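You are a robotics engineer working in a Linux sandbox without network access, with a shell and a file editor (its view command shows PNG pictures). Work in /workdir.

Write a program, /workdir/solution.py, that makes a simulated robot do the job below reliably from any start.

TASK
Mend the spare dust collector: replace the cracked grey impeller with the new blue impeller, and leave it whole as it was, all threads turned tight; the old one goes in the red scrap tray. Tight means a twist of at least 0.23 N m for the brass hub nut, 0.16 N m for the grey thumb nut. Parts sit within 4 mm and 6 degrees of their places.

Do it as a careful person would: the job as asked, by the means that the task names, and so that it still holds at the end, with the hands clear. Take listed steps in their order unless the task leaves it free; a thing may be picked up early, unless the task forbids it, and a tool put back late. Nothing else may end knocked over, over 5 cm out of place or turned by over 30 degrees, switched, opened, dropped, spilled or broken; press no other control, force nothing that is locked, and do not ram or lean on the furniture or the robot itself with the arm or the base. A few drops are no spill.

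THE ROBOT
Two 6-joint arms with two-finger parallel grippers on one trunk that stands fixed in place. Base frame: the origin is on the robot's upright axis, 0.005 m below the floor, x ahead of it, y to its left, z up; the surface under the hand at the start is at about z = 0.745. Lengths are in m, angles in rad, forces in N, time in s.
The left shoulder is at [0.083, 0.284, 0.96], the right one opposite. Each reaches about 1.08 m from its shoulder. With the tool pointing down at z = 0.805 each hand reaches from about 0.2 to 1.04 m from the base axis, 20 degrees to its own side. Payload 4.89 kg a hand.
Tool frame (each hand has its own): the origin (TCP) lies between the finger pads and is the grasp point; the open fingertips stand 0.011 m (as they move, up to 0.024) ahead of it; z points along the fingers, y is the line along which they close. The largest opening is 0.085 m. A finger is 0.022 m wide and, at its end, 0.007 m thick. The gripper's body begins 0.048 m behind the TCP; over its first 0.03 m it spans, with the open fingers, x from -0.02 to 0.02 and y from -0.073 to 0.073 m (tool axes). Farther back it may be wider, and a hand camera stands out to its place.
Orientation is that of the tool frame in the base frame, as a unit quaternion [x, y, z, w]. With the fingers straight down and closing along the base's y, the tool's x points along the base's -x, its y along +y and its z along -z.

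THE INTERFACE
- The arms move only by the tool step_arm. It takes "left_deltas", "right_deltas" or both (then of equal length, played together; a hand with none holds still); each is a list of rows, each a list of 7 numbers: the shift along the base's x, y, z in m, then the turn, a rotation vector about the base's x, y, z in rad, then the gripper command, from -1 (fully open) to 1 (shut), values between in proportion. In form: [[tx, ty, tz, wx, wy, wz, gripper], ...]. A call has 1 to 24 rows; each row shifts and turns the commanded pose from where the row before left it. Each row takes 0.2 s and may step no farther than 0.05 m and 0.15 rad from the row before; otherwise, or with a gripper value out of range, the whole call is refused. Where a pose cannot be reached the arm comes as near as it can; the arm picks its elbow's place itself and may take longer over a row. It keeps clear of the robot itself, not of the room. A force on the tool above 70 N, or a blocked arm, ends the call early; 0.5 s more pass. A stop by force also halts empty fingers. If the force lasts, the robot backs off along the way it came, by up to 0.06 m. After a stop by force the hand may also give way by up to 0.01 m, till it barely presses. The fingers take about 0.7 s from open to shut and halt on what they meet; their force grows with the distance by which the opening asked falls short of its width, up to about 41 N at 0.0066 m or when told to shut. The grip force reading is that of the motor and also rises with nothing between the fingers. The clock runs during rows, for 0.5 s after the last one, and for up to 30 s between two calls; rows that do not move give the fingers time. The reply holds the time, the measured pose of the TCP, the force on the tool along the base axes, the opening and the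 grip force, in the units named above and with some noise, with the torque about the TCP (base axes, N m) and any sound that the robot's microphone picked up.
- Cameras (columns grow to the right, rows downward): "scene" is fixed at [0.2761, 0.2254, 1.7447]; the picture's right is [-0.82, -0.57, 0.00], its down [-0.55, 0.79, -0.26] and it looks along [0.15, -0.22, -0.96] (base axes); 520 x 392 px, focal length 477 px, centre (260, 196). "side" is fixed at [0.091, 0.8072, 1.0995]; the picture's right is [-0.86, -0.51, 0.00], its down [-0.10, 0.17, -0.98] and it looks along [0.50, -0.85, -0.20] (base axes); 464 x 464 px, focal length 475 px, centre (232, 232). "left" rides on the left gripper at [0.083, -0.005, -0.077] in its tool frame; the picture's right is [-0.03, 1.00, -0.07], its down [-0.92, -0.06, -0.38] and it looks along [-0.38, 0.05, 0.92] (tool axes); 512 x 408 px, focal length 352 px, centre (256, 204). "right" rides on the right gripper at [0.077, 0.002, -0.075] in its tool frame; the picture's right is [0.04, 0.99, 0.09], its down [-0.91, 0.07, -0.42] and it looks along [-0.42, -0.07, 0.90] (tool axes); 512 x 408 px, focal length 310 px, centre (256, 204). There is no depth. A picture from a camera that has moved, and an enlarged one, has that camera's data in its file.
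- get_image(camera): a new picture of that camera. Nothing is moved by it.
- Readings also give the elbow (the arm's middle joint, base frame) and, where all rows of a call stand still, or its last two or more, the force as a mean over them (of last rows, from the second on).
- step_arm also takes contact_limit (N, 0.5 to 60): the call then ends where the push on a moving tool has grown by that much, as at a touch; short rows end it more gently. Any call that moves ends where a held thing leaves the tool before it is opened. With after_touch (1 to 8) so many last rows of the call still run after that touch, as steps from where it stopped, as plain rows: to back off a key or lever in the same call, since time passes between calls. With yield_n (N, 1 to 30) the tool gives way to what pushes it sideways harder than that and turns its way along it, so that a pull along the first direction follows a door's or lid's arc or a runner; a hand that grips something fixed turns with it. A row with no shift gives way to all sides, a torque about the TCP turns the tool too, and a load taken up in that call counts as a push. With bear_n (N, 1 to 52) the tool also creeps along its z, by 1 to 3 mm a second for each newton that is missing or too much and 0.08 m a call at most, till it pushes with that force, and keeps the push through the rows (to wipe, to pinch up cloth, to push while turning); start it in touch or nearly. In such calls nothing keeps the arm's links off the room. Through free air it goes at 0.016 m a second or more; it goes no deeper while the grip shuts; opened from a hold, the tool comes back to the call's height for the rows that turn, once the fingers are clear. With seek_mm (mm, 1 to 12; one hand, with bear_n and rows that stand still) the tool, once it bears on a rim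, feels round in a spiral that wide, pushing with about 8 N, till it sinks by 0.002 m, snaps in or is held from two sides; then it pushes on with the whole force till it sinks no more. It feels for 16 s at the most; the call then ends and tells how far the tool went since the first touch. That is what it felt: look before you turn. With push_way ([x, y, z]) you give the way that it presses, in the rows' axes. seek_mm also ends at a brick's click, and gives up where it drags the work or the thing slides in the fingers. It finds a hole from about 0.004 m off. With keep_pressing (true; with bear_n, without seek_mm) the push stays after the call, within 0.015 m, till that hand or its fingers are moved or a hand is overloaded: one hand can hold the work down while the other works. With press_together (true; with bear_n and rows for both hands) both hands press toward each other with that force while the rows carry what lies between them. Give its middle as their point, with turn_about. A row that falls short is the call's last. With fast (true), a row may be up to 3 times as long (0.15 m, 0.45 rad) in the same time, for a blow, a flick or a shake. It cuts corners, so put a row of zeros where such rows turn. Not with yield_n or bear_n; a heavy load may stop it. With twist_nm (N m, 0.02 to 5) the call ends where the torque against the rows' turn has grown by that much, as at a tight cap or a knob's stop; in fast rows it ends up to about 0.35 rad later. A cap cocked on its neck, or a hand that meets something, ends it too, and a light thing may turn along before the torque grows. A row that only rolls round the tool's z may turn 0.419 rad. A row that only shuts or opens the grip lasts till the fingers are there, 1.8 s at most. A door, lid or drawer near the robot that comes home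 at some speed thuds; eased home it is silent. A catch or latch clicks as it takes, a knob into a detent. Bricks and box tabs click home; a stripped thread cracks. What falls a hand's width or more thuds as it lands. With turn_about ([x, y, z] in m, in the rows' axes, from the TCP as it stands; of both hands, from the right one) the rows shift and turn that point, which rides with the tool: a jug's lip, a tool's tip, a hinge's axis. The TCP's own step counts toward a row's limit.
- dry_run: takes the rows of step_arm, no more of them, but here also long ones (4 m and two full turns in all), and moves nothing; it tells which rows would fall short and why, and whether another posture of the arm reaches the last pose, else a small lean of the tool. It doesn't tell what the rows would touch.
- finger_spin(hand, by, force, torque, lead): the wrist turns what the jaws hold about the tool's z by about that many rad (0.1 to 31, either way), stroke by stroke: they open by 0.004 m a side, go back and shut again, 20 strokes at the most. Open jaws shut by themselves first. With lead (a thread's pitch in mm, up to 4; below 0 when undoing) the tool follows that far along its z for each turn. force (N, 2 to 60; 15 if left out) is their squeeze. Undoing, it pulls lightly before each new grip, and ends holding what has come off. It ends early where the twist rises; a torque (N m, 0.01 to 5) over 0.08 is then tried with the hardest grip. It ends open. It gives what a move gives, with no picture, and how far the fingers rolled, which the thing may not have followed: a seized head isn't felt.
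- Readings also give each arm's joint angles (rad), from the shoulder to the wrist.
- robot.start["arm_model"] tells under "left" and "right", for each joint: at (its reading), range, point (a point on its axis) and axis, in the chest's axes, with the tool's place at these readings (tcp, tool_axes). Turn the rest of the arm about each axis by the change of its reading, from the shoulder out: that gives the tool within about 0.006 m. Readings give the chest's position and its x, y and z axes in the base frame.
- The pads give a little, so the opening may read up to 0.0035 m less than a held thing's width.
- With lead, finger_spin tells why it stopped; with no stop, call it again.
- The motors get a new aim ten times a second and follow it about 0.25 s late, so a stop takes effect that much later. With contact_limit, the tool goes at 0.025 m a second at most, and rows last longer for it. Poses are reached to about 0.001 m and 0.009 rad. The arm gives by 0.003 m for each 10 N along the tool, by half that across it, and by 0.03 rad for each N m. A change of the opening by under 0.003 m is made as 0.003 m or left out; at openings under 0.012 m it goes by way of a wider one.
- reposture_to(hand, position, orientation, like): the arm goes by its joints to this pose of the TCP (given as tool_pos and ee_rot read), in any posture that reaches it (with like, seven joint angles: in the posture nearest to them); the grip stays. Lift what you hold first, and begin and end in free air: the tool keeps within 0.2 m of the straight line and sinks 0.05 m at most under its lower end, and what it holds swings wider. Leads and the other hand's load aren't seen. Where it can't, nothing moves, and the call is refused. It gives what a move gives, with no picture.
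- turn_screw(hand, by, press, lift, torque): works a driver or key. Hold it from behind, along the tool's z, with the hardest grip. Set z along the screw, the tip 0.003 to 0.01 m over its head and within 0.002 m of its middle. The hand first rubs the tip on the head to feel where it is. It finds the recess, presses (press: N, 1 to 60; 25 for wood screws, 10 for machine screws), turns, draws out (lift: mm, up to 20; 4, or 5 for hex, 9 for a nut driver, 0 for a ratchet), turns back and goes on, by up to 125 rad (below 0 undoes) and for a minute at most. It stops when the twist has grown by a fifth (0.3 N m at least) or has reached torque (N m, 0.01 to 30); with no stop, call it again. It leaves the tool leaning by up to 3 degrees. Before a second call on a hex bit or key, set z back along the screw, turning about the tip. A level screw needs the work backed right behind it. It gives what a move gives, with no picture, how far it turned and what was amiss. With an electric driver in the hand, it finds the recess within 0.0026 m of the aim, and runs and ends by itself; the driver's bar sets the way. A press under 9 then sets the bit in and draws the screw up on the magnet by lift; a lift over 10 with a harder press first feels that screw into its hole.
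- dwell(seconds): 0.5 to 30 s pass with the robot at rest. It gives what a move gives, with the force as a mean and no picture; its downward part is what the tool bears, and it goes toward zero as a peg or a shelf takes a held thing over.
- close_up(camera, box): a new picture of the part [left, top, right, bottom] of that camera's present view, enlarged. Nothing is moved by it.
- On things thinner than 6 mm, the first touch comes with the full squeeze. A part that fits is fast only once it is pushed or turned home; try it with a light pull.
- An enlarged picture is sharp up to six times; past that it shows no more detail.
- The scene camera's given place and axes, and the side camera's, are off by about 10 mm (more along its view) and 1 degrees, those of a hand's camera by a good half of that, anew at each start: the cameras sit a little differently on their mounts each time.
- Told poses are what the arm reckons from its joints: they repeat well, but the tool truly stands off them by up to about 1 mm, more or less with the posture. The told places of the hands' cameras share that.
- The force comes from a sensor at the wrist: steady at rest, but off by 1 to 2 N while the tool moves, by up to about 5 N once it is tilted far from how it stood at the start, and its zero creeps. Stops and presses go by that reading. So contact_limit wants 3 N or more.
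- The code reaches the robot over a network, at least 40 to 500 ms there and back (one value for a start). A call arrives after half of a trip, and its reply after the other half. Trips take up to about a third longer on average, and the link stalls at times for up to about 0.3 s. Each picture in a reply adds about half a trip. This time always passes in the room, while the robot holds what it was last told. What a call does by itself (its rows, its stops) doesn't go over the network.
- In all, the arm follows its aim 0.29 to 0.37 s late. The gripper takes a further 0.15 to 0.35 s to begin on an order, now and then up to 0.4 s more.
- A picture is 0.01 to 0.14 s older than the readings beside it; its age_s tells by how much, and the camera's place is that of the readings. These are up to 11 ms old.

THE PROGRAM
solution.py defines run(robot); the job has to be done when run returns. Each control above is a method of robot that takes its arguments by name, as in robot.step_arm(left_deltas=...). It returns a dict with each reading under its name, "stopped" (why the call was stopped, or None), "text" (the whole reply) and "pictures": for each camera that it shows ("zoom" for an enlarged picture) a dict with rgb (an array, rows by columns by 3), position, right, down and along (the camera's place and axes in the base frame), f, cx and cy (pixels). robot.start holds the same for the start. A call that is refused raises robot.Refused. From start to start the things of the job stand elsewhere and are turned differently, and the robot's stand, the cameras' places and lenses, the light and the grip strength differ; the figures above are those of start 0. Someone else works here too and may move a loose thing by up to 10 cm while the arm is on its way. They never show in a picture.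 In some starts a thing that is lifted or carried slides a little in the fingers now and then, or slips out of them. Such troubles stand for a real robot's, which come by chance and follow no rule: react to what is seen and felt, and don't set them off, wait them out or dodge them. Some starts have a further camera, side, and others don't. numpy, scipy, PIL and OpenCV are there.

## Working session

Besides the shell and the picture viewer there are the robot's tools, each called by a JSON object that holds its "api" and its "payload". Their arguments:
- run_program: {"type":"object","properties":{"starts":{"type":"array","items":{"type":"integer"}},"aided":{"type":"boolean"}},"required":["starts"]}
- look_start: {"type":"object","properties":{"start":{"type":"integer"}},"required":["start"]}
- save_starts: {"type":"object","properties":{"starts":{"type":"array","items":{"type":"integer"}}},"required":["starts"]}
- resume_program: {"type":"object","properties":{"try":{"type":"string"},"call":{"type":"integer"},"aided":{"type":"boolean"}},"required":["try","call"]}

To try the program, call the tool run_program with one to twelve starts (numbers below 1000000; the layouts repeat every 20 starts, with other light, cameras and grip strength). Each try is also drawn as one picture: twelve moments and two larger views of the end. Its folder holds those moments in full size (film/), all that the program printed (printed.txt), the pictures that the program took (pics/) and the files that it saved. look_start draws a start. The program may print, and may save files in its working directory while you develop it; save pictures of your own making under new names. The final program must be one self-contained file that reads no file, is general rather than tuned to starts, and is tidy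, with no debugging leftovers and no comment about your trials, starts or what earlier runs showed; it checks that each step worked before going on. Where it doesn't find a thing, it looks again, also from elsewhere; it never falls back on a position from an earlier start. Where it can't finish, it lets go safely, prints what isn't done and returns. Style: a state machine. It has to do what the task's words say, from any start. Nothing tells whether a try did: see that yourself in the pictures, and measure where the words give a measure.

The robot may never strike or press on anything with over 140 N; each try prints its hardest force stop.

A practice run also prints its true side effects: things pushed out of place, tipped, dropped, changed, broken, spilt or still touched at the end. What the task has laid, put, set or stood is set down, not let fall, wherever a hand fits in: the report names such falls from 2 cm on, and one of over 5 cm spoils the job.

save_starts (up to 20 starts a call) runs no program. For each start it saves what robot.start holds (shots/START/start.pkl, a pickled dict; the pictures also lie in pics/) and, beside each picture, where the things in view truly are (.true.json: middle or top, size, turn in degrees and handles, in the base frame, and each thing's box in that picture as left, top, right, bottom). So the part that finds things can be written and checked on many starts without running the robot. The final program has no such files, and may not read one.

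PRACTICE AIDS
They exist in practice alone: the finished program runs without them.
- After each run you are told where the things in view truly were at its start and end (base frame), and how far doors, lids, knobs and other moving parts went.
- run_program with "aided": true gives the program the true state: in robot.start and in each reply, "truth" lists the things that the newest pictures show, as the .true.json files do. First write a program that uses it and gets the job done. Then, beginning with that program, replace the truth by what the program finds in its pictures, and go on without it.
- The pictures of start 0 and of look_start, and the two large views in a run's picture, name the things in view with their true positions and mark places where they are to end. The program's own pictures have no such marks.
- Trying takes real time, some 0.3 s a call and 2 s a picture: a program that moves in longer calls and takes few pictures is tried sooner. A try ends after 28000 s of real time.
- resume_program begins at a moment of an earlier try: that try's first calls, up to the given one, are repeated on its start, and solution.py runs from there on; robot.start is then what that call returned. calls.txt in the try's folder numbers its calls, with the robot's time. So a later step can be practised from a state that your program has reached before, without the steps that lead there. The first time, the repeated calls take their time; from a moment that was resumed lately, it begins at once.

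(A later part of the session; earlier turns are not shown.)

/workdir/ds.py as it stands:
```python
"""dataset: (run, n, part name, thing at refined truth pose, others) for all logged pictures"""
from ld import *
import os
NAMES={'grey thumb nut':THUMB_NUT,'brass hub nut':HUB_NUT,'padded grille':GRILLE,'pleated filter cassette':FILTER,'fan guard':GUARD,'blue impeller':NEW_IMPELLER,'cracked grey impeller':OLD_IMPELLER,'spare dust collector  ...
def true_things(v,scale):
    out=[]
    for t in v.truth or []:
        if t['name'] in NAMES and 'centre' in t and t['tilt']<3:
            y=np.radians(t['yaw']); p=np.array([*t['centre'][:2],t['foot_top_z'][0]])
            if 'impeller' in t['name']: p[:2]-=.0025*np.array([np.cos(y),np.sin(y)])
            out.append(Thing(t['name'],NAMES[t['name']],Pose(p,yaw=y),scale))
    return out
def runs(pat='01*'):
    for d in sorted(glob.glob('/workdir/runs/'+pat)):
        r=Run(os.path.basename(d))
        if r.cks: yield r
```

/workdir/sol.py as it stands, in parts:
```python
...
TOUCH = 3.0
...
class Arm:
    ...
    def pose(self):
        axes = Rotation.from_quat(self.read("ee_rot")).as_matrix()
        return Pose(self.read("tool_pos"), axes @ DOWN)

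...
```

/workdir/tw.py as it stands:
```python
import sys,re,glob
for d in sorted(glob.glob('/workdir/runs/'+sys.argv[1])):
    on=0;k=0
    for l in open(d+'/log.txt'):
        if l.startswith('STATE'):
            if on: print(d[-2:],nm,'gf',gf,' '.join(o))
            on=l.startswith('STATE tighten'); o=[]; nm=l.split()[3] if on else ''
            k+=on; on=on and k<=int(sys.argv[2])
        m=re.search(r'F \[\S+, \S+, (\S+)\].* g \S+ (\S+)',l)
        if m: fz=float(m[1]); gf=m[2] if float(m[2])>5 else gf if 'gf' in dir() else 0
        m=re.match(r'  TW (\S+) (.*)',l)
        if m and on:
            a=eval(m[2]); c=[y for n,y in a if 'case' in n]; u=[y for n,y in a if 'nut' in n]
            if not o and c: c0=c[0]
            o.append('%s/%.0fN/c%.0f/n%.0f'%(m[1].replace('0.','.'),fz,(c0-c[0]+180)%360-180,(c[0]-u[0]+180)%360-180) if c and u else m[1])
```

```bash
cd /workdir
cat > sb.sh <<'E'
#!/bin/bash
# sb.sh run pattern before after [width]: log around first match
grep -m1 -B$3 -A$4 "$2" runs/$1/log.txt | sed -E "s/ step l / /; s/, /,/g; s/'contact_limit': /cl/; s/stopped in row ([0-9]+) \(left hand\): the force on the tool changed by as much as was asked.*/TOUCH \1/; s/; the commanded pose.*//; s/ sc [0-9.]+//; s/ +/ /g" | cut -c1-${5:-170}
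E
chmod +x sb.sh; ./sb.sh 011_start63 "grille sticks" 9 0;  ./sb.sh 011_start63 "grille did not come" 12 0; ./sb.sh 011_start63 "not close on the blue" 9 7; ./sb.sh 011_start63 "STATE insert fit first" 0 22 | grep -v " T "
```

```text
 fit grille #154 dof3 [0.4758 0.1398 0.8121] yaw -131.1 tilt 0.0 sup 0.95 paint 1.00 share 0.55 moved [-0.3 -0.4 0. ]
 #155 358 n1 d[-0.3,-0.5,-28.5] w0.00 [0.4364,0.173,0.8795] y48.4 t0.3 F [-0.3,-0.1,0.2] T [-0.01,-0.04,0.01] g 0.0497 0.2 
 #156 360 n1 d[0.3,0.5,-0.3] w0.01 [0.4372,0.1747,0.8785] y48.9 t0.3 F [0.3,-0.2,0.2] T [0.01,0.01,0.03] g 0.0497 0.1 
 #157 361 n1 d[-0.2,-0.7,0.4] w-0.00 [0.4376,0.1737,0.8795] y48.9 t0.5 F [0.1,-0.1,-0.1] T [0.0,-0.01,0.02] g 0.0497 0.0 
 #158 363 n6 d[0.0,0.0,-21.5] w0.00 {cl3.0} [0.4375,0.1735,0.8579] y48.9 t0.5 F [-0.1,-0.1,0.1] T [0.0,-0.02,0.03] g 0.0497 0.0 
 #159 365 n1 d[0.0,0.0,0.0] w0.00 [0.4373,0.1736,0.8581] y49.0 t0.4 F [-0.3,-0.5,0.6] T [0.01,-0.2,-0.05] g 0.0279 90.2 
 #160 366 n9 d[0.0,0.0,35.8] w0.00 {cl7} [0.4374,0.1737,0.858] y48.9 t0.5 F [-1.0,-0.7,1.5] T [0.39,-0.04,0.1] g 0.0279 91.3 TOUCH 1
 #161 367 n1 d[-0.5,0.0,-0.4] w-0.00 {cl7} [0.4369,0.1735,0.8586] y48.8 t0.3 F [0.2,0.5,0.5] T [0.19,-0.23,0.1] g 0.0279 90.9 
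 #162 369 n1 d[0.0,0.0,0.0] w0.00 [0.4368,0.1734,0.8578] y48.9 t0.4 F [0.4,-0.1,0.0] T [0.0,0.02,0.02] g 0.0491 0.1 
Setback: the grille sticks
 #166 376 n3 d[0.2,0.0,-70.5] w0.00 [0.4366,0.1736,0.9068] y48.4 t0.3 F [-0.1,0.0,-0.2] T [-0.01,-0.03,0.03] g 0.0491 0.0 
 #167 pic left
 fit grille #167 dof3 [0.4757 0.1395 0.8121] yaw -131.4 tilt 0.0 sup 0.96 paint 1.00 share 0.54 moved [ 0.1 -0.2 0. ]
 #168 378 n1 d[0.2,-0.1,-28.5] w-0.00 [0.4364,0.1734,0.8784] y48.4 t0.4 F [-0.1,-0.2,0.3] T [0.02,-0.03,0.03] g 0.0491 0.0 
 #169 380 n6 d[0.0,0.0,-21.5] w0.00 {cl3.0} [0.4361,0.1734,0.8571] y48.4 t0.3 F [-0.2,-0.1,0.1] T [-0.01,-0.04,0.02] g 0.0491 0.0 
 #170 382 n1 d[0.0,0.0,0.0] w0.00 [0.4362,0.1734,0.8573] y48.3 t0.3 F [-2.1,-0.1,2.8] T [0.33,-0.15,0.17] g 0.0283 90.5 
 #171 385 n9 d[0.0,0.0,35.8] w0.00 {cl7} [0.4365,0.1735,0.8932] y48.4 t0.4 F [0.1,-0.2,-1.8] T [0.06,0.04,-0.01] g 0.0283 90.2 
STATE lay_down take off grille t=385 call=171 cpu=29
 #172 386 n1 d[0.0,0.0,9.1] w0.00 [0.4364,0.1736,0.9022] y48.4 t0.4 F [0.2,-0.2,-2.1] T [0.06,0.05,0.01] g 0.0283 90.7 
 #173 388 n5 d[-116.6,180.1,0.0] w0.00 [0.3199,0.3537,0.9016] y48.4 t0.4 F [0.1,0.2,-2.4] T [0.01,0.03,0.01] g 0.0283 90.6 
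 #174 393 n22 d[0.0,0.0,-107.5] w-0.00 {cl5} [0.3204,0.3532,0.7944] y48.4 t0.4 F [0.1,0.1,-1.7] T [0.01,0.03,0.03] g 0.0283 91.0 
 #175 396 n7 d[0.0,0.0,-20.0] w-0.00 {cl3.0} [0.3201,0.3532,0.7835] y48.4 t0.4 F [0.0,0.0,-1.9] T [0.03,0.05,0.02] g 0.0283 90.8 
Setback: the grille did not come to rest where it should
 fit blue impeller #305 dof3 [ 0.3644 -0.0833 0.7378] yaw 30.3 tilt 0.0 sup 0.96 paint 1.00 share 1.00 moved [ 0.2 -0.4 0. ]
STATE pick_up fit blue impeller t=671 call=305 cpu=31
 #306 674 n3 d[0.2,-0.4,-70.0] w-0.00 [0.3643,-0.0832,0.8225] y3.7 t0.3 F [-0.2,-0.1,0.2] T [-0.01,-0.04,0.01] g 0.0424 0.1 
 #307 pic left
 fit blue impeller #307 dof3 [ 0.3641 -0.0833 0.7378] yaw 30.2 tilt 0.0 sup 0.93 paint 1.00 share 0.93 moved [-0.3 -0.1 0. ]
 #308 675 n1 d[-0.3,-0.1,-35.9] w-0.00 [0.3641,-0.0834,0.7865] y3.7 t0.4 F [0.1,0.4,0.7] T [-0.07,0.0,0.01] g 0.0424 0.0 
 #309 677 n4 d[0.0,0.0,-14.1] w0.00 {cl3.0} [0.3643,-0.0837,0.7722] y3.7 t0.4 F [-0.1,0.1,0.3] T [-0.03,-0.02,0.02] g 0.0424 0.1 
 #310 678 n1 d[0.0,0.0,0.0] w0.00 [0.3643,-0.0837,0.7724] y3.7 t0.3 F [-0.2,0.0,0.3] T [-0.02,-0.03,0.02] g 0.0424 0.1 
 #311 680 n1 d[0.0,0.0,0.0] w0.00 [0.3643,-0.0837,0.7724] y3.7 t0.3 F [0.2,-0.3,0.5] T [0.02,0.03,0.03] g 0.0 80.7 
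Setback: the fingers did not close on the blue impeller
STATE recover fit blue impeller t=680 call=311 cpu=31
 #312 682 n1 d[0.0,0.0,0.0] w0.00 [0.3643,-0.0837,0.7724] y3.7 t0.3 F [-0.1,-0.5,0.3] T [0.05,-0.02,0.02] g 0.0428 0.1 
 #313 685 n11 d[0.0,0.0,40.0] w0.00 {cl8} [0.364,-0.0833,0.8118] y3.7 t0.3 F [-0.1,-0.1,-0.4] T [0.01,-0.01,0.0] g 0.0428 0.0 
STATE inspect fit blue impeller t=685 call=313 cpu=31
 #314 687 n3 d[-0.2,0.4,80.1] w-0.01 [0.3637,-0.0828,0.8924] y3.2 t0.3 F [0.0,0.1,-0.2] T [-0.03,0.0,0.01] g 0.0428 0.0 
 #315 pic left
 T blue impeller [0.317,-0.057,0.748] -36.0 0 [0.738,0.758]
STATE insert fit first thumb nut t=1379 call=739 cpu=37
 #744 pic left
 fit first thumb nut #744 dof4 [0.4441 0.2065 0.8413] yaw 21.9 tilt 0.1 sup 0.99 paint 1.00 share 0.72 moved [ 0.1 -0.2 -0.1]
 fit first thumb nut #744 dof4 [0.4441 0.2065 0.8413] yaw 21.9 tilt 0.1 sup 0.99 paint 1.00 share 0.72 moved [ 0.1 -0.2 2.9]
 fit first thumb nut #744 dof4 [0.4441 0.2067 0.8338] yaw 21.9 tilt 0.1 sup 0.39 paint 1.00 share 0.79 moved [ 0. -0. -1.6]
 fit first thumb nut #744 dof4 [0.4441 0.2067 0.8338] yaw 21.9 tilt 0.1 sup 0.41 paint 1.00 share 0.79 moved [ 0. -0.1 1.4]
 #748 pic left
 fit first thumb nut #748 dof4 [0.4439 0.2065 0.8415] yaw 21.9 tilt 0.2 sup 1.00 paint 1.00 share 0.74 moved [ 0.1 -0.2 -0.1]
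 fit first thumb nut #748 dof4 [0.4439 0.2065 0.8415] yaw 21.9 tilt 0.2 sup 1.00 paint 1.00 share 0.74 moved [ 0.1 -0.2 2.9]
 fit first thumb nut #748 dof4 [0.4438 0.2067 0.8339] yaw 21.9 tilt 0.2 sup 0.37 paint 1.00 share 0.81 moved [-0. 0.1 -1.6]
 fit first thumb nut #748 dof4 [0.4438 0.2067 0.8339] yaw 21.9 tilt 0.2 sup 0.38 paint 1.00 share 0.80 moved [-0. 0. 1.4]
STATE screw_down fit first thumb nut t=1394 call=751 cpu=37
```

```bash
cd /workdir && wc -l src/* && ls && ls runs | tail -20
```

```text
  359 src/1_geometry.py
  320 src/2_vision.py
  141 src/3_arm.py
   87 src/4_table.py
  313 src/5_job.py
  354 src/6_states.py
   95 src/dev.py
 1669 total
__pycache__
build.sh
cal.pkl
ds.py
dv.py
ed.py
ld.py
lib0.py
lib1.py
mont.py
nuts.pkl
pics
res.py
runs
sb.sh
seg.sh
shots
show.py
sol.py
solution.py
src
start0
t1.py
t10.py
t11.py
t12.py
t13.py
t14.py
t2.py
t3.py
t4.py
t5.py
t6.py
t7.py
t8.py
t9.py
tmap.py
tr.py
tw.py
v
vis0.py
009_start21
009_start27
009_start32
009_start36
010_start40
010_start42
010_start47
010_start53
011_start60
011_start62
011_start63
011_start65
011_start66
011_start68
011_start69
011_start70
011_start71
011_start72
011_start75
011_start78
```

```bash
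cd /workdir && cat src/1_geometry.py src/2_vision.py
```

```text
"""Replace the impeller of the spare dust collector.

The unit is taken apart from the top (thumb nuts, grille, filter, guard, hub nut,
impeller), the parts are laid on free table, the cracked impeller goes into the
tray, and the unit is built up again with the blue one.  Parts are located by
fitting their outlines to pictures; the hand camera is calibrated on the unit.
"""
import itertools
from collections import Counter, namedtuple

import cv2
import numpy as np
from scipy import fft, ndimage, optimize
from scipy.spatial.transform import Rotation

MM = 0.001
UP = np.array([0.0, 0.0, 1.0])
NOMINAL_TABLE_Z = 0.742
OVERVIEW = 0.38
TRAY_FLOOR = 0.004
THREAD_LENGTH = 0.0063
STROKE_RISE = 0.00092
PRESS = 0.005


class Setback(Exception):
    """An action did not work; the part is looked for and the step is tried again."""


class Hopeless(Exception):
    """The job cannot be finished."""


# --------------------------------------------------------------------------- geometry

def turn(vector):
    return Rotation.from_rotvec(vector).as_matrix()


def turn_vector(matrix):
    return Rotation.from_matrix(matrix).as_rotvec()


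def wrap(angle, period=2 * np.pi):
    return (angle + period / 2) % period - period / 2


def unit(vectors):
    return vectors / (np.linalg.norm(vectors, axis=-1, keepdims=True) + 1e-12)


class Pose:
    """A position p and a rotation matrix R."""

    def __init__(self, p=(0, 0, 0), R=None, yaw=0.0):
        self.p = np.array(p, float)
        self.R = turn(yaw * UP) if R is None else R

    def __matmul__(self, other):
        return Pose(self.apply(other.p), self.R @ other.R)

    def apply(self, points):
        return np.asarray(points) @ self.R.T + self.p

    def inverse(self):
        return Pose(-self.p @ self.R, self.R.T)

    def shifted(self, shift):
        return Pose(self.p + shift, self.R)

    def at_height(self, z):
        return Pose([*self.p[:2], z], self.R)

    def levelled(self):
        return Pose(self.p, yaw=self.yaw)

    @property
    def yaw(self):
        return np.arctan2(self.R[1, 0] - self.R[0, 1], self.R[0, 0] + self.R[1, 1])

    @property
    def tilt(self):
        return np.arccos(np.clip(self.R[2, 2], -1, 1))


def flat_distance(a, b):
    return float(np.hypot(a[0] - b[0], a[1] - b[1]))


# --------------------------------------------------------------------------- part models

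class Shape:
    """A part's form in mm at nominal size, with its origin amid its underside.

    ledges: (start, end, drop), a top edge with a wall that deep on its right side
    circles: (x, y, z, radius)
    cylinders: (x, y, bottom, top, radius), which both show and hide edges
    boxes: (low corner, high corner), which only hide edges
    paint: for each colour, points that show it
    folds: the order of its symmetry about z, 0 for a round part
    """

    def __init__(self, height=0, radius=0, folds=1, ledges=(), circles=(), cylinders=(),
                 boxes=(), paint=None):
        self.height, self.radius, self.folds = height, radius, folds
        self.ledges = [(np.array(a, float), np.array(b, float), drop) for a, b, drop in ledges]
        self.circles = list(circles) + [(x, y, z, r) for x, y, *ends, r in cylinders for z in ends]
        self.cylinders = cylinders
        self.boxes = np.array(boxes, float)
        self.paint = {name: np.array(points, float) for name, points in (paint or {}).items()}

    def outline(self, eye, pixel):
        """Points and tangents of the edges seen from eye, where a pixel is so many mm."""
        spacing = float(np.clip(4 * pixel, 0.5, 5))
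        lines, points, tangents = [], [], []
        for a, b, drop in self.ledges:
            outward = unit(np.array([b[1] - a[1], a[0] - b[0], 0]))
            wall = drop * (outward @ (eye - a)) / max(eye[2] - a[2] + drop, 1) / pixel
            if wall < 0.8:
                lines.append((a, b))
            elif wall > 3.5:
                lines += [(a, b), (a - drop * UP, b - drop * UP)]
            elif pixel > 1.2:
                lines.append((a - drop * UP / 2, b - drop * UP / 2))
        for x, y, bottom, top, r in self.cylinders:
            away = flat_distance(eye, (x, y))
            if away > 1.5 * r:
                for sign in (-1, 1):
                    angle = np.arctan2(eye[1] - y, eye[0] - x) + sign * np.arccos(r / away)
                    foot = np.array([x + r * np.cos(angle), y + r * np.sin(angle), 0])
                    lines.append((foot + bottom * UP, foot + top * UP))
        for a, b in lines:
            sight = unit(eye - a)
            seen_length = np.linalg.norm(b - a - sight * (sight @ (b - a)))
            count = max(1, round(seen_length / spacing))
            points.append(a + np.outer((np.arange(count) + 0.5) / count, b - a))
            tangents.append(np.tile(unit(b - a), (count, 1)))
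        for x, y, z, r in self.circles:
            spokes = ring(1, 0, max(12, round(2 * np.pi * r / spacing)))
            points.append(r * spokes + (x, y, z))
            tangents.append(spokes[:, [1, 0, 2]] * (-1, 1, 0))
        return np.vstack(points), np.vstack(tangents)

    def hides(self, points, eye, skin=0.25):
        """Tell for each point whether the line to eye passes through the part."""
        ray = eye - points
        ray[np.abs(ray) < 1e-6] = 1e-6
        hidden = np.zeros(len(points), bool)
        for low, high in self.boxes:
            a, b = (low + skin - points) / ray, (high - skin - points) / ray
            hidden |= (np.minimum(a, b).max(1).clip(0, None)
                       < np.maximum(a, b).min(1).clip(None, 1))
        for x, y, bottom, top, r in self.cylinders:
            offset = points[:, :2] - (x, y)
            speed = (ray[:, :2] ** 2).sum(1)
            middle = -(offset * ray[:, :2]).sum(1) / speed
            half = np.sqrt((middle ** 2 - ((offset ** 2).sum(1) - (r - skin) ** 2) / speed)
                           .clip(0, None))
            a = (bottom + skin - points[:, 2]) / ray[:, 2]
            b = (top - skin - points[:, 2]) / ray[:, 2]
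            hidden |= (np.maximum(np.minimum(a, b), middle - half).clip(0, None)
                       < np.minimum(np.maximum(a, b), middle + half).clip(None, 1))
        return hidden


def ring(radius, z, count):
    angles = np.arange(count) * 2 * np.pi / count
    return np.stack([radius * np.cos(angles), radius * np.sin(angles), np.full(count, z)], 1)


def grid(xs, ys, z):
    return [(x, y, z) for x in xs for y in ys]


def block(x0, x1, y0, y1, z, drop):
    """The four top edges of a block."""
    corners = [(x0, y0, z), (x1, y0, z), (x1, y1, z), (x0, y1, z)]
    return [(corners[i - 1], corners[i], drop) for i in range(4)]


def pit(x0, x1, y0, y1, z, drop):
    """The four top edges of an opening."""
    return [(b, a, drop) for a, b, _ in block(x0, x1, y0, y1, z, drop)]


def bar(x0, x1, half_length, z, drop):
    """The two long top edges of a bar that runs along y."""
    return block(x0, x1, -half_length, half_length, z, drop)[::2]


def frame(outer, inner_x, inner_y, bottom, top):
    """The four solid sides of a square frame."""
    return [((-outer, -outer, bottom), (-inner_x, outer, top)),
            ((inner_x, -outer, bottom), (outer, outer, top)),
            ((-outer, -outer, bottom), (outer, -inner_y, top)),
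            ((-outer, inner_y, bottom), (outer, outer, top))]


def nut_shape(height, colour):
    return Shape(height, 11.3, 0, cylinders=[(0, 0, 1, height - 1, 10.9)],
                 circles=[(0, 0, z, radius) for z in (0, height) for radius in (2.7, 10)],
                 paint={colour: np.vstack([ring(7, 0, 10), ring(7, height, 10),
                                           ring(11, height / 2, 8)])})


def impeller_shape(colour):
    corners = [(17.5, -8.5), (46, -17.3), (54.1, -2.4), (52.4, 4.8), (48.2, 17.1), (17.5, 8.3)]
    blade = np.array([(x, y, 7.9 + 0.23 * y) for x, y in corners])
    blades = [blade @ turn(k * 2 * np.pi / 5 * UP).T for k in range(5)]
    return Shape(20.8, 55, 5, cylinders=[(0, 0, 8, 20.8, 15.9)], circles=[(0, 0, 20.8, 2.85)],
                 ledges=[(a, b, 0) for edge in blades for a, b in zip(edge, edge[1:])],
                 paint={colour: np.vstack([ring(13, 20.8, 8), ring(38, 8, 5), ring(47, 8, 5)])})


HALF = 84.5
STUD_X, STUD_TOP, SHAFT_TOP = 73.2, 104.0, 52.0
PAD_Y = -51.6

CASE = Shape(
    STUD_TOP, 120, 2,
    ledges=(block(-83.9, 83.9, -84.2, 84.2, 64.5, 0) + pit(-65.3, 65.3, -70, 70, 64.5, 0)),
    boxes=frame(83.9, 65.3, 70, 0, 64.5),
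    paint={"light": grid((-75, 75), (-70, -40, 40, 70), 65) + grid((-40, 0, 40), (-77, 77), 65)})
GUARD = Shape(
    8.4, 120, 2,
    ledges=(block(-84.35, 84.35, -84.35, 84.35, 7.8, 7.8) + pit(-61.8, 61.8, -60.2, 60.2, 7.7, 7.7)
            + bar(-4.7, 4.7, 58, 7.8, 7.8)),
    circles=[(x, 0, 8.2, 3.3) for x in (-STUD_X, STUD_X)],
    boxes=(frame(84.35, 61.8, 60.2, 0, 7.8) + [((-4.7, -61, 0), (4.7, 61, 7.8))]
           + [((x - 1.9, -61, 3), (x + 1.9, 61, 8.9)) for x in (-51, -38.6, -26, 26, 38.6, 51)]),
    paint={"dark": grid((-76, 76), (-70, -40, 40, 70), 8.4) + grid((-40, 0, 40), (-76, 76), 8.4)
           + grid((0,), (-45, -15, 15, 45), 8.4)})
FILTER = Shape(
    17, 88, 2,
    ledges=(block(-62, 62, -62, 62, 16.6, 15) + pit(-58.2, 58.2, -58.2, 58.2, 16.6, 0)
            + bar(-4.5, 4.5, 56, 16.6, 14) + bar(-22.6, 22.6, 56, 16.6, 0)),
    boxes=frame(62, 22.7, 58.3, 0, 16.8) + [((-62, -62, 0), (62, 62, 3))],
    paint={"green": grid((-60.2, 0, 60.2), (-45, -15, 15, 45), 17)
           + grid((-40, -12, 12, 40), (-60.2, 60.2), 17)})
GRILLE = Shape(
    20, 120, 1,
    ledges=(block(-HALF, HALF, -HALF, HALF, 20, 20)
            + [((-58, -30, 20), (-58, 66, 20), 0), ((58, 66, 20), (58, -30, 20), 0)]
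            + [ledge for y in (63.75, 33.75, 3.75, -18.75)
               for ledge in pit(-40, 40, y, y + 3.1, 20, 3)[1::2]]),
    circles=[(x, 0, 20, 3.2) for x in (-STUD_X, STUD_X)],
    boxes=[((-HALF, -HALF, 0), (HALF, HALF, 20)), ((-52, PAD_Y - 16, 19), (52, PAD_Y + 16, 39))],
    paint={"pink": grid((-40, -20, 0, 20, 40), (PAD_Y - 6, PAD_Y + 6), 39)})
THUMB_NUT = nut_shape(12.2, "grey")
HUB_NUT = nut_shape(11.3, "brass")
OLD_IMPELLER = impeller_shape("grey")
NEW_IMPELLER = impeller_shape("blue")
TRAY = Shape(
    30, 110, 4,
    ledges=(bar(-79, 79, 68, 30, 0) + block(-68, 68, -79, 79, 30, 0)[1::2]),
    boxes=frame(79, 75, 75, 0, 30) + [((-79, -79, 0), (79, 79, 4))],
    paint={"red": grid((-62, 62), (-62, -30, 30, 62), 15)})


def fingertip_reach(gap):
    """How far the fingertips stand ahead of the TCP at this opening."""
    return float(np.interp(gap, (0.022, 0.03, 0.045, 0.06, 0.085),
                           (0.024, 0.0234, 0.0216, 0.0187, 0.0107)))


def finger_shape(gap):
    """The two fingers as solids in the tool frame."""
    inner, tip = gap / 2 / MM - 0.8, fingertip_reach(gap) / MM + 1
    links = [(12.5, 9, tip - 42, tip), (9, 16, tip - 50, tip - 3), (16, 50, tip - 85, tip - 37)]
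    return Shape(boxes=[((-x, y, z0), (x, y + thick, z1))
                        for x, thick, z0, z1 in links for y in (inner, -inner - thick)])


class Thing:
    """A shape of a certain size, and where it is believed to be."""

    def __init__(self, name, shape, pose=None, scale=1.03):
        self.name, self.shape, self.pose, self.scale = name, shape, pose, scale

    @property
    def mm(self):
        return self.scale * MM

    @property
    def height(self):
        return self.shape.height * self.mm

    @property
    def radius(self):
        return self.shape.radius * self.mm

    def hides(self, points, eye, skin=0.25):
        local = self.pose.inverse()
        return self.shape.hides(local.apply(points) / self.mm, local.apply(eye) / self.mm, skin)

    @property
    def top(self):
        highest = max([self.shape.height, *(high[2] for _, high in self.shape.boxes)])
        return self.pose.p[2] + highest * self.mm

    def covers(self, points, margin=0.0):
        """Tell for each point whether it lies within margin of the thing, seen from above."""
        local = np.abs(self.pose.levelled().inverse().apply(points)[..., :2])
        if len(self.shape.boxes):
            return local.max(-1) < self.radius / np.sqrt(2) + margin
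        return np.linalg.norm(local, axis=-1) < self.radius + margin

    def nearest_twin(self, pose, yaw):
        """Of the poses in which the thing looks the same, the one turned most like yaw."""
        folds = self.shape.folds
        rest = wrap(pose.yaw - yaw, 2 * np.pi / folds) if folds else 0.0
        return pose @ Pose(yaw=yaw + rest - pose.yaw)


class Part(Thing):
    """A part that comes out of the unit.  Lengths are in mm at nominal size.

    seat: x and z of its place in the case
    guide: the height at which the stud, shaft or rib that guides it ends
    grip: y and z of the fingertips on it, and the hand's yaw against it
    width, slack: its width there, and how much wider the fingers open
    torque: for a nut, the twist that counts as tight
    """

    def __init__(self, name, shape, seat, guide, grip, width, slack, torque=0.0):
        super().__init__(name, shape)
        self.seat_at, self.guide, self.grip_at = seat, guide, grip
        self.width, self.slack, self.torque = width, slack, torque
        self.round = not len(shape.boxes)
        self.spot, self.tight = None, False

    @property
    def seat(self):
        return Pose(self.mm * np.array([self.seat_at[0], 0, self.seat_at[1]]))

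    @property
    def guided(self):
        """How far above its seat the part meets its guide."""
        return (self.guide - self.seat_at[1]) * self.mm

    @property
    def grip(self):
        y, z, yaw = self.grip_at
        return Pose([0, y * self.mm, z * self.mm + fingertip_reach(self.width * self.mm)], yaw=yaw)

    @property
    def opening(self):
        return self.width * self.mm + self.slack * MM

    @property
    def turns(self):
        """Turns of the hand about its own axis that give an equal grip."""
        count = (self.shape.folds or 12) if self.round else 2
        return [Pose(yaw=2 * np.pi * k / count) for k in range(count)]

    def fills(self, gap):
        return -4.5 * MM < gap - self.width * self.mm < 2.5 * MM


# --------------------------------------------------------------------------- vision

def chroma(rgb):
    """Logarithms of red and of blue against green."""
    logs = np.log(np.asarray(rgb, np.float32) + 4)
    return logs[..., 0] - logs[..., 1], logs[..., 2] - logs[..., 1]


def has_colour(rgb, name):
    red, blue = chroma(rgb)
    grey = (np.abs(red) < 0.2) & (np.abs(blue + 0.04) < 0.21) & (red - blue < 0.3)
    return {
        "grey": grey,
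        "dark": grey & (rgb[..., 1] < 135),
        "light": grey & (rgb[..., 1] > 120),
        "pink": (red + blue > 0.1) & (blue > -0.12) & (red > 0.07) & (red < 0.65),
        "green": (red < -0.1) & (red + blue < -0.2) & (blue > -0.45),
        "blue": blue - red > 0.4,
        "brass": blue < -0.85,
        "red": (red > 0.58) & (blue > -0.7),
    }[name]


class View:
    """A picture with its camera; mount corrects the told place and axes, in camera axes."""

    def __init__(self, picture, mount):
        self.rgb = np.ascontiguousarray(picture["rgb"])
        self.smooth = cv2.GaussianBlur(self.rgb, (0, 0), 0.8)
        self.tone = cv2.GaussianBlur(np.sqrt(self.rgb.astype(np.float32) + 10), (0, 0), 0.7)
        self.size = np.array(self.rgb.shape[1::-1])
        self.f, self.centre = picture["f"], np.array([picture["cx"], picture["cy"]])
        axes = np.array([picture["right"], picture["down"], picture["along"]])
        self.told = Pose(picture["position"], axes.T)
        self.blockers = []
        self.remount(mount)

    def remount(self, mount):
        self.mount = mount
        self.camera = self.told @ Pose(mount[:3], turn(mount[3:]))
        self.eye = self.camera.p

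    def project(self, points):
        local = (np.asarray(points) - self.eye) @ self.camera.R
        return self.centre + self.f * local[..., :2] / local[..., 2:].clip(1e-3, None)

    def pixel_size(self, points):
        return ((np.asarray(points) - self.eye) @ self.camera.R[:, 2]).clip(0.03, None) / self.f

    def on_plane(self, pixels, z):
        offsets = (np.atleast_2d(pixels) - self.centre) / self.f
        rays = np.column_stack([offsets, np.ones(len(offsets))]) @ self.camera.R.T
        return self.eye + rays * (z - self.eye[2]) / rays[:, 2:].clip(None, -0.05)

    def contains(self, points, border=4):
        pixels = self.project(points)
        return ((pixels > border) & (pixels < self.size - 1 - border)).all(-1)

    def shows(self, points, things=(), skin=0.25):
        visible = self.contains(points)
        for thing in [*self.blockers, *things]:
            visible &= ~thing.hides(points, self.eye, skin)
        return visible

    def sample(self, points, image=None):
        pixels = self.project(points).astype(np.float32)
        values = cv2.remap(self.smooth if image is None else image,
                           pixels.reshape(len(pixels), -1, 2), None, cv2.INTER_LINEAR,
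                           borderMode=cv2.BORDER_REPLICATE)
        return values.reshape(*pixels.shape[:-1], 3)


def plane_grid(low, high, cell, z):
    xs, ys = np.meshgrid(np.arange(low[0], high[0], cell), np.arange(low[1], high[1], cell),
                         indexing="ij")
    return np.stack([xs, ys, np.full_like(xs, z)], -1)


class EdgeMatch:
    """For each visible outline point, the picture edges found within reach across it."""

    def __init__(self, view, thing, others, reach):
        pixel = float(view.pixel_size(thing.pose.apply(thing.height * UP)))
        local, tangents = thing.shape.outline(thing.pose.inverse().apply(view.eye) / thing.mm,
                                              pixel / thing.mm)
        points = thing.pose.apply(local * thing.mm)
        exposed = ~thing.hides(points, view.eye)
        keep = exposed & view.shows(points, others, skin=-0.5)
        self.view, self.local, self.share = view, local[keep], keep.sum() / max(exposed.sum(), 1)
        self.count = len(self.local)
        if not self.count:
            return
        points, tangents = points[keep], tangents[keep] @ thing.pose.R.T
        self.pixels, self.pixel_size = view.project(points), view.pixel_size(points)
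        along = unit(view.project(points + 1e-4 * tangents) - self.pixels)
        self.across = along[:, ::-1] * (-1, 1)
        self.noise = np.hypot(0.3 * self.pixel_size, 0.12 * MM)
        self.window = max(reach, 2.5 * pixel)
        self.find_edges(along, self.window / pixel, max(1.0, 0.2 * MM / pixel))

    def find_edges(self, along, width, grain):
        steps = np.arange(-np.ceil(2 * width / grain) - 2, np.ceil(2 * width / grain) + 3) * grain / 2
        line = self.pixels[:, None] + steps[None, :, None] * self.across[:, None]
        profile = np.mean([cv2.remap(self.view.tone,
                                     (line + k * grain * along[:, None]).astype(np.float32),
                                     None, cv2.INTER_LINEAR, borderMode=cv2.BORDER_REPLICATE)
                           for k in (-2, -1, 0, 1, 2)], 0)
        slope = np.linalg.norm(profile[:, 2:] - profile[:, :-2], axis=2)
        before, here, after = slope[:, :-2], slope[:, 1:-1], slope[:, 2:]
        strength = here * ((here > before) & (here >= after) & (here > 0.22))
        place = steps[2:-2] + grain / 4 * (before - after) / (before - 2 * here + after).clip(None, -1e-6)
        best = np.argsort(-strength, 1)[:, :4]
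        strength = np.take_along_axis(strength, best, 1)
        self.offsets = np.take_along_axis(place, best, 1) * (strength > 0)
        self.trust = strength / (strength + 0.2 + 0.15 * strength[:, :1])

    def travel(self, thing):
        """How far the outline points have moved across their edges, in pixels."""
        pixels = self.view.project(thing.pose.apply(self.local * thing.mm))
        return ((pixels - self.pixels) * self.across).sum(1)

    def supported(self):
        near = np.abs(self.offsets) * self.pixel_size[:, None] < 3 * self.noise[:, None]
        return (near & (self.trust > 0.4)).any(1)


class Sighting(namedtuple("Sighting", "pose scale mount support paint share")):
    """A fitted pose; the parts of its outline and paint that the pictures bear out and show."""

    @property
    def score(self):
        return self.support * min(1.0, self.paint + 0.25) * min(1.0, self.share / 0.25)

    @property
    def good(self):
        return self.score > 0.55

    @property
    def sure(self):
        return self.score > 0.75


def freedom(shift=(0, 0, 0), tip=(0, 0, 0), scale=0.0, mount=(0, 0)):
    """How far each unknown of a fit is expected to lie from its first value."""
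    return np.array([*shift, *tip, scale, *[mount[0]] * 3, *[mount[1]] * 3], float)


LYING = freedom((0.01, 0.01, 0), (0, 0, 0.1))
LEVEL = freedom((0.01, 0.01, 0.01), (0, 0, 0.1))
SLID_NUT = freedom((0.3 * MM, 0.3 * MM, 5 * MM), scale=0.05)
ANY_POSE = freedom((0.02, 0.02, 0.02), (0.3, 0.3, 0.3))


def fit(thing, views, start, spread=LYING, others=(), reach=3 * MM):
    """Move the thing's outline from start onto the edges in the views.

    The shifts and turns in spread are along the axes of start.
    """
    spread = spread.copy()
    spread[5] *= thing.shape.folds > 0
    basis = np.diag(spread)[spread > 0]
    first_mount = views[0].mount

    def place(unknowns):
        change = unknowns @ basis
        if spread[7:].any():
            for view in views:
                view.remount(first_mount + change[7:])
        return Thing(thing.name, thing.shape, start @ Pose(change[:3], turn(change[3:6])),
                     thing.scale * (1 + change[6]))

    def match(unknowns, window):
        trial = place(unknowns)
        found = [EdgeMatch(view, trial, others, window) for view in views]
        return [m for m in found if m.count]

    def travel(unknowns):
        trial = place(unknowns)
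        return np.concatenate([m.travel(trial) * m.pixel_size for m in matches])

    x = np.zeros(len(basis))
    for window in np.geomspace(reach, MM, 2 + int(2 * np.log2(reach / MM))):
        matches = match(x, window)
        if not matches:
            break
        slopes = np.stack([travel(x + 1e-3 * e) / 1e-3 for e in np.eye(len(x))], 1)
        offsets = np.vstack([m.offsets * m.pixel_size[:, None] for m in matches])
        trust = np.vstack([m.trust for m in matches])
        noise = np.concatenate([m.noise for m in matches])
        step = np.zeros(len(x))
        for softness in np.geomspace(window / 2, window / 5, 6):
            sigma = np.maximum(softness, 1.5 * noise)
            pull = trust * np.exp(-0.5 * ((offsets - (slopes @ step)[:, None]) / sigma[:, None]) ** 2)
            pull /= (pull.sum(1, keepdims=True) + 0.15) * (2 * sigma[:, None]) ** 2
            step = np.linalg.solve(slopes.T @ (slopes * pull.sum(1)[:, None]) + np.eye(len(x)),
                                   slopes.T @ (pull * offsets).sum(1) - x)
        x += step
    matches, final = match(x, MM), place(x)
    sighting = Sighting(
        final.pose, final.scale, views[0].mount,
        np.concatenate([m.supported() for m in matches]).mean() if matches else 0.0,
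        paint_share(final, views, others), max([m.share for m in matches], default=0.0))
    for view in views:
        view.remount(first_mount)
    return sighting


def paint_share(thing, views, others):
    hits = []
    for colour, local in thing.shape.paint.items():
        points = thing.pose.apply(local * thing.mm)
        for view in views:
            hits += list(has_colour(view.sample(points), colour)[view.shows(points, [thing, *others])])
    return float(np.mean(hits)) if hits else float(not thing.shape.paint)


def candidates(thing, view, z, around=None, within=0.6, count=4):
    """Level poses at height z where edges and colours in the view resemble the thing."""
    top = z + thing.height
    middle = view.on_plane(view.size / 2, top)[0] if around is None else np.array([*around[:2], top])
    corners = view.on_plane([(0, 0), (view.size[0], 0), (0, view.size[1]), view.size], top)
    extent = within + thing.radius
    low = np.maximum(corners.min(0) - thing.radius / 2, middle - extent)[:2]
    high = np.minimum(corners.max(0) + thing.radius / 2, middle + extent)[:2]
    if (high - low).min() < thing.radius:
        return []
    pixel = float(view.pixel_size(middle))
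    cell = max(float(np.clip(thing.radius / 40, 0.8 * MM, 2.5 * MM)), 0.7 * pixel)
    plane = plane_grid(low, high, cell, top)
    valid = view.shows(plane.reshape(-1, 3)).reshape(plane.shape[:2])
    tone = view.sample(plane, cv2.GaussianBlur(view.tone, (0, 0), max(0.3, 0.35 * cell / pixel)))
    slope = ((np.gradient(tone, axis=0) + 1j * np.gradient(tone, axis=1)) ** 2).sum(2)
    edges = ndimage.gaussian_filter(slope / (np.abs(slope) + 0.3) * valid, 0.6)
    size = [fft.next_fast_len(n + int(thing.radius / cell) + 2) for n in valid.shape]
    rgb = view.sample(plane)
    layers = {name: fft.fft2((has_colour(rgb, name) * valid).astype(np.float32), size)
              for name in thing.shape.paint}
    edge_layer = fft.fft2(edges.astype(np.complex64), size)

    def stamp(pose, local, weights):
        points = pose.apply(local * thing.mm)
        seen_at = view.eye + (points - view.eye) * ((top - view.eye[2]) / (points - view.eye)[:, 2:])
        cells = np.round((middle - seen_at)[:, :2] / cell).astype(int) % size
        image = np.zeros(size, np.complex64)
        np.add.at(image, (cells[:, 0], cells[:, 1]), weights / len(local))
        return fft.fft2(image)

    folds = thing.shape.folds
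    yaws = np.arange(0, 2 * np.pi / folds, 2.2 * cell / thing.radius) if folds else [0.0]
    best, best_yaw = np.full(valid.shape, -1.0), np.zeros(valid.shape)
    local, tangents = thing.shape.outline(1e5 * UP, cell / thing.mm / 3)
    upper = local[:, 2] > 0
    for yaw in yaws:
        pose = Pose([*middle[:2], z], yaw=yaw)
        way = tangents[upper] @ pose.R.T
        response = edge_layer * stamp(pose, local[upper], -(way[:, 0] - 1j * way[:, 1]) ** 2)
        for name, points in thing.shape.paint.items():
            response += layers[name] * stamp(pose, points, 0.3)
        score = fft.ifft2(response).real[:valid.shape[0], :valid.shape[1]]
        best_yaw[score > best] = yaw
        best = np.maximum(best, score)
    peaks = np.argwhere(best == ndimage.maximum_filter(best, 7))
    peaks = peaks[np.argsort(-best[tuple(peaks.T)])[:count]]
    return [Pose([*plane[i, j, :2], z], yaw=best_yaw[i, j]) for i, j in peaks]


def best_fit(thing, views, starts, spread=LYING, others=(), reach=3 * MM):
    """The best of the fits from several starts, or None where none is good."""
    sightings = [fit(thing, views, start, spread, others, reach) for start in starts]
    return max((s for s in sightings if s.good), key=lambda s: s.score, default=None)


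def rough_fit(thing, view):
    """Find the thing near its believed place with a camera that is not calibrated yet."""
    starts = [start for rise in np.arange(-0.032, 0.033, 0.008)
              for start in candidates(thing, view, thing.pose.p[2] + rise, thing.pose.p, 0.12, 1)]
    return best_fit(thing, [view], starts, ANY_POSE, reach=5 * MM)


def calibrate(thing, views, sightings, z_spread):
    """The camera's mount and the thing's pose and scale that agree with all sightings."""
    marks = ring(thing.shape.radius, thing.shape.height, 4) * MM
    seen = [view.project(s.pose.apply(marks * s.scale)) for view, s in zip(views, sightings)]

    def misfit(x):
        points = Pose(x[6:9], yaw=x[9]).apply(marks * x[10])
        errors = [x[:3] / 0.02, x[3:6] / 0.03, [0.3 * (x[8] - thing.pose.p[2]) / z_spread]]
        for view, pixels in zip(views, seen):
            view.remount(x[:6])
            errors.append((view.project(points) - pixels).ravel())
        return np.concatenate(errors)

    told_mount, first = views[0].mount, sightings[0]
    x = optimize.least_squares(misfit, [*told_mount, *first.pose.p, first.pose.yaw, first.scale],
                               loss="cauchy", x_scale=0.01).x
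    misfit(x)
    result = fit(Thing(thing.name, thing.shape, scale=x[10]), views, Pose(x[6:9], yaw=x[9]),
                 freedom((3 * MM, 3 * MM, z_spread / 3), (0, 0, 0.02), 0.02, (3 * MM, 0.005)),
                 reach=2 * MM)
    for view in views:
        view.remount(told_mount)
    return result


def find_tray(view, z):
    """Pose and scale of the most tray-like red patch in a view, or None."""
    cell = 3 * MM
    plane = plane_grid((0.1, -0.8), (1.3, 0.8), cell, z + 0.025)
    red = has_colour(view.sample(plane), "red") & view.contains(plane)
    labels, count = ndimage.label(ndimage.binary_opening(red, iterations=2))
    found = []
    for label in range(1, count + 1):
        points = plane[labels == label][:, :2].astype(np.float32)
        middle, sides, angle = cv2.minAreaRect(points)
        if min(sides) > 0.12 and max(sides) < 0.21:
            scale = min(sides) / (2 * TRAY.boxes.max() * MM)
            found.append((len(points), Pose([*middle, z], yaw=np.radians(angle)), scale))
    return max(found, key=lambda entry: entry[0])[1:] if found else None
```

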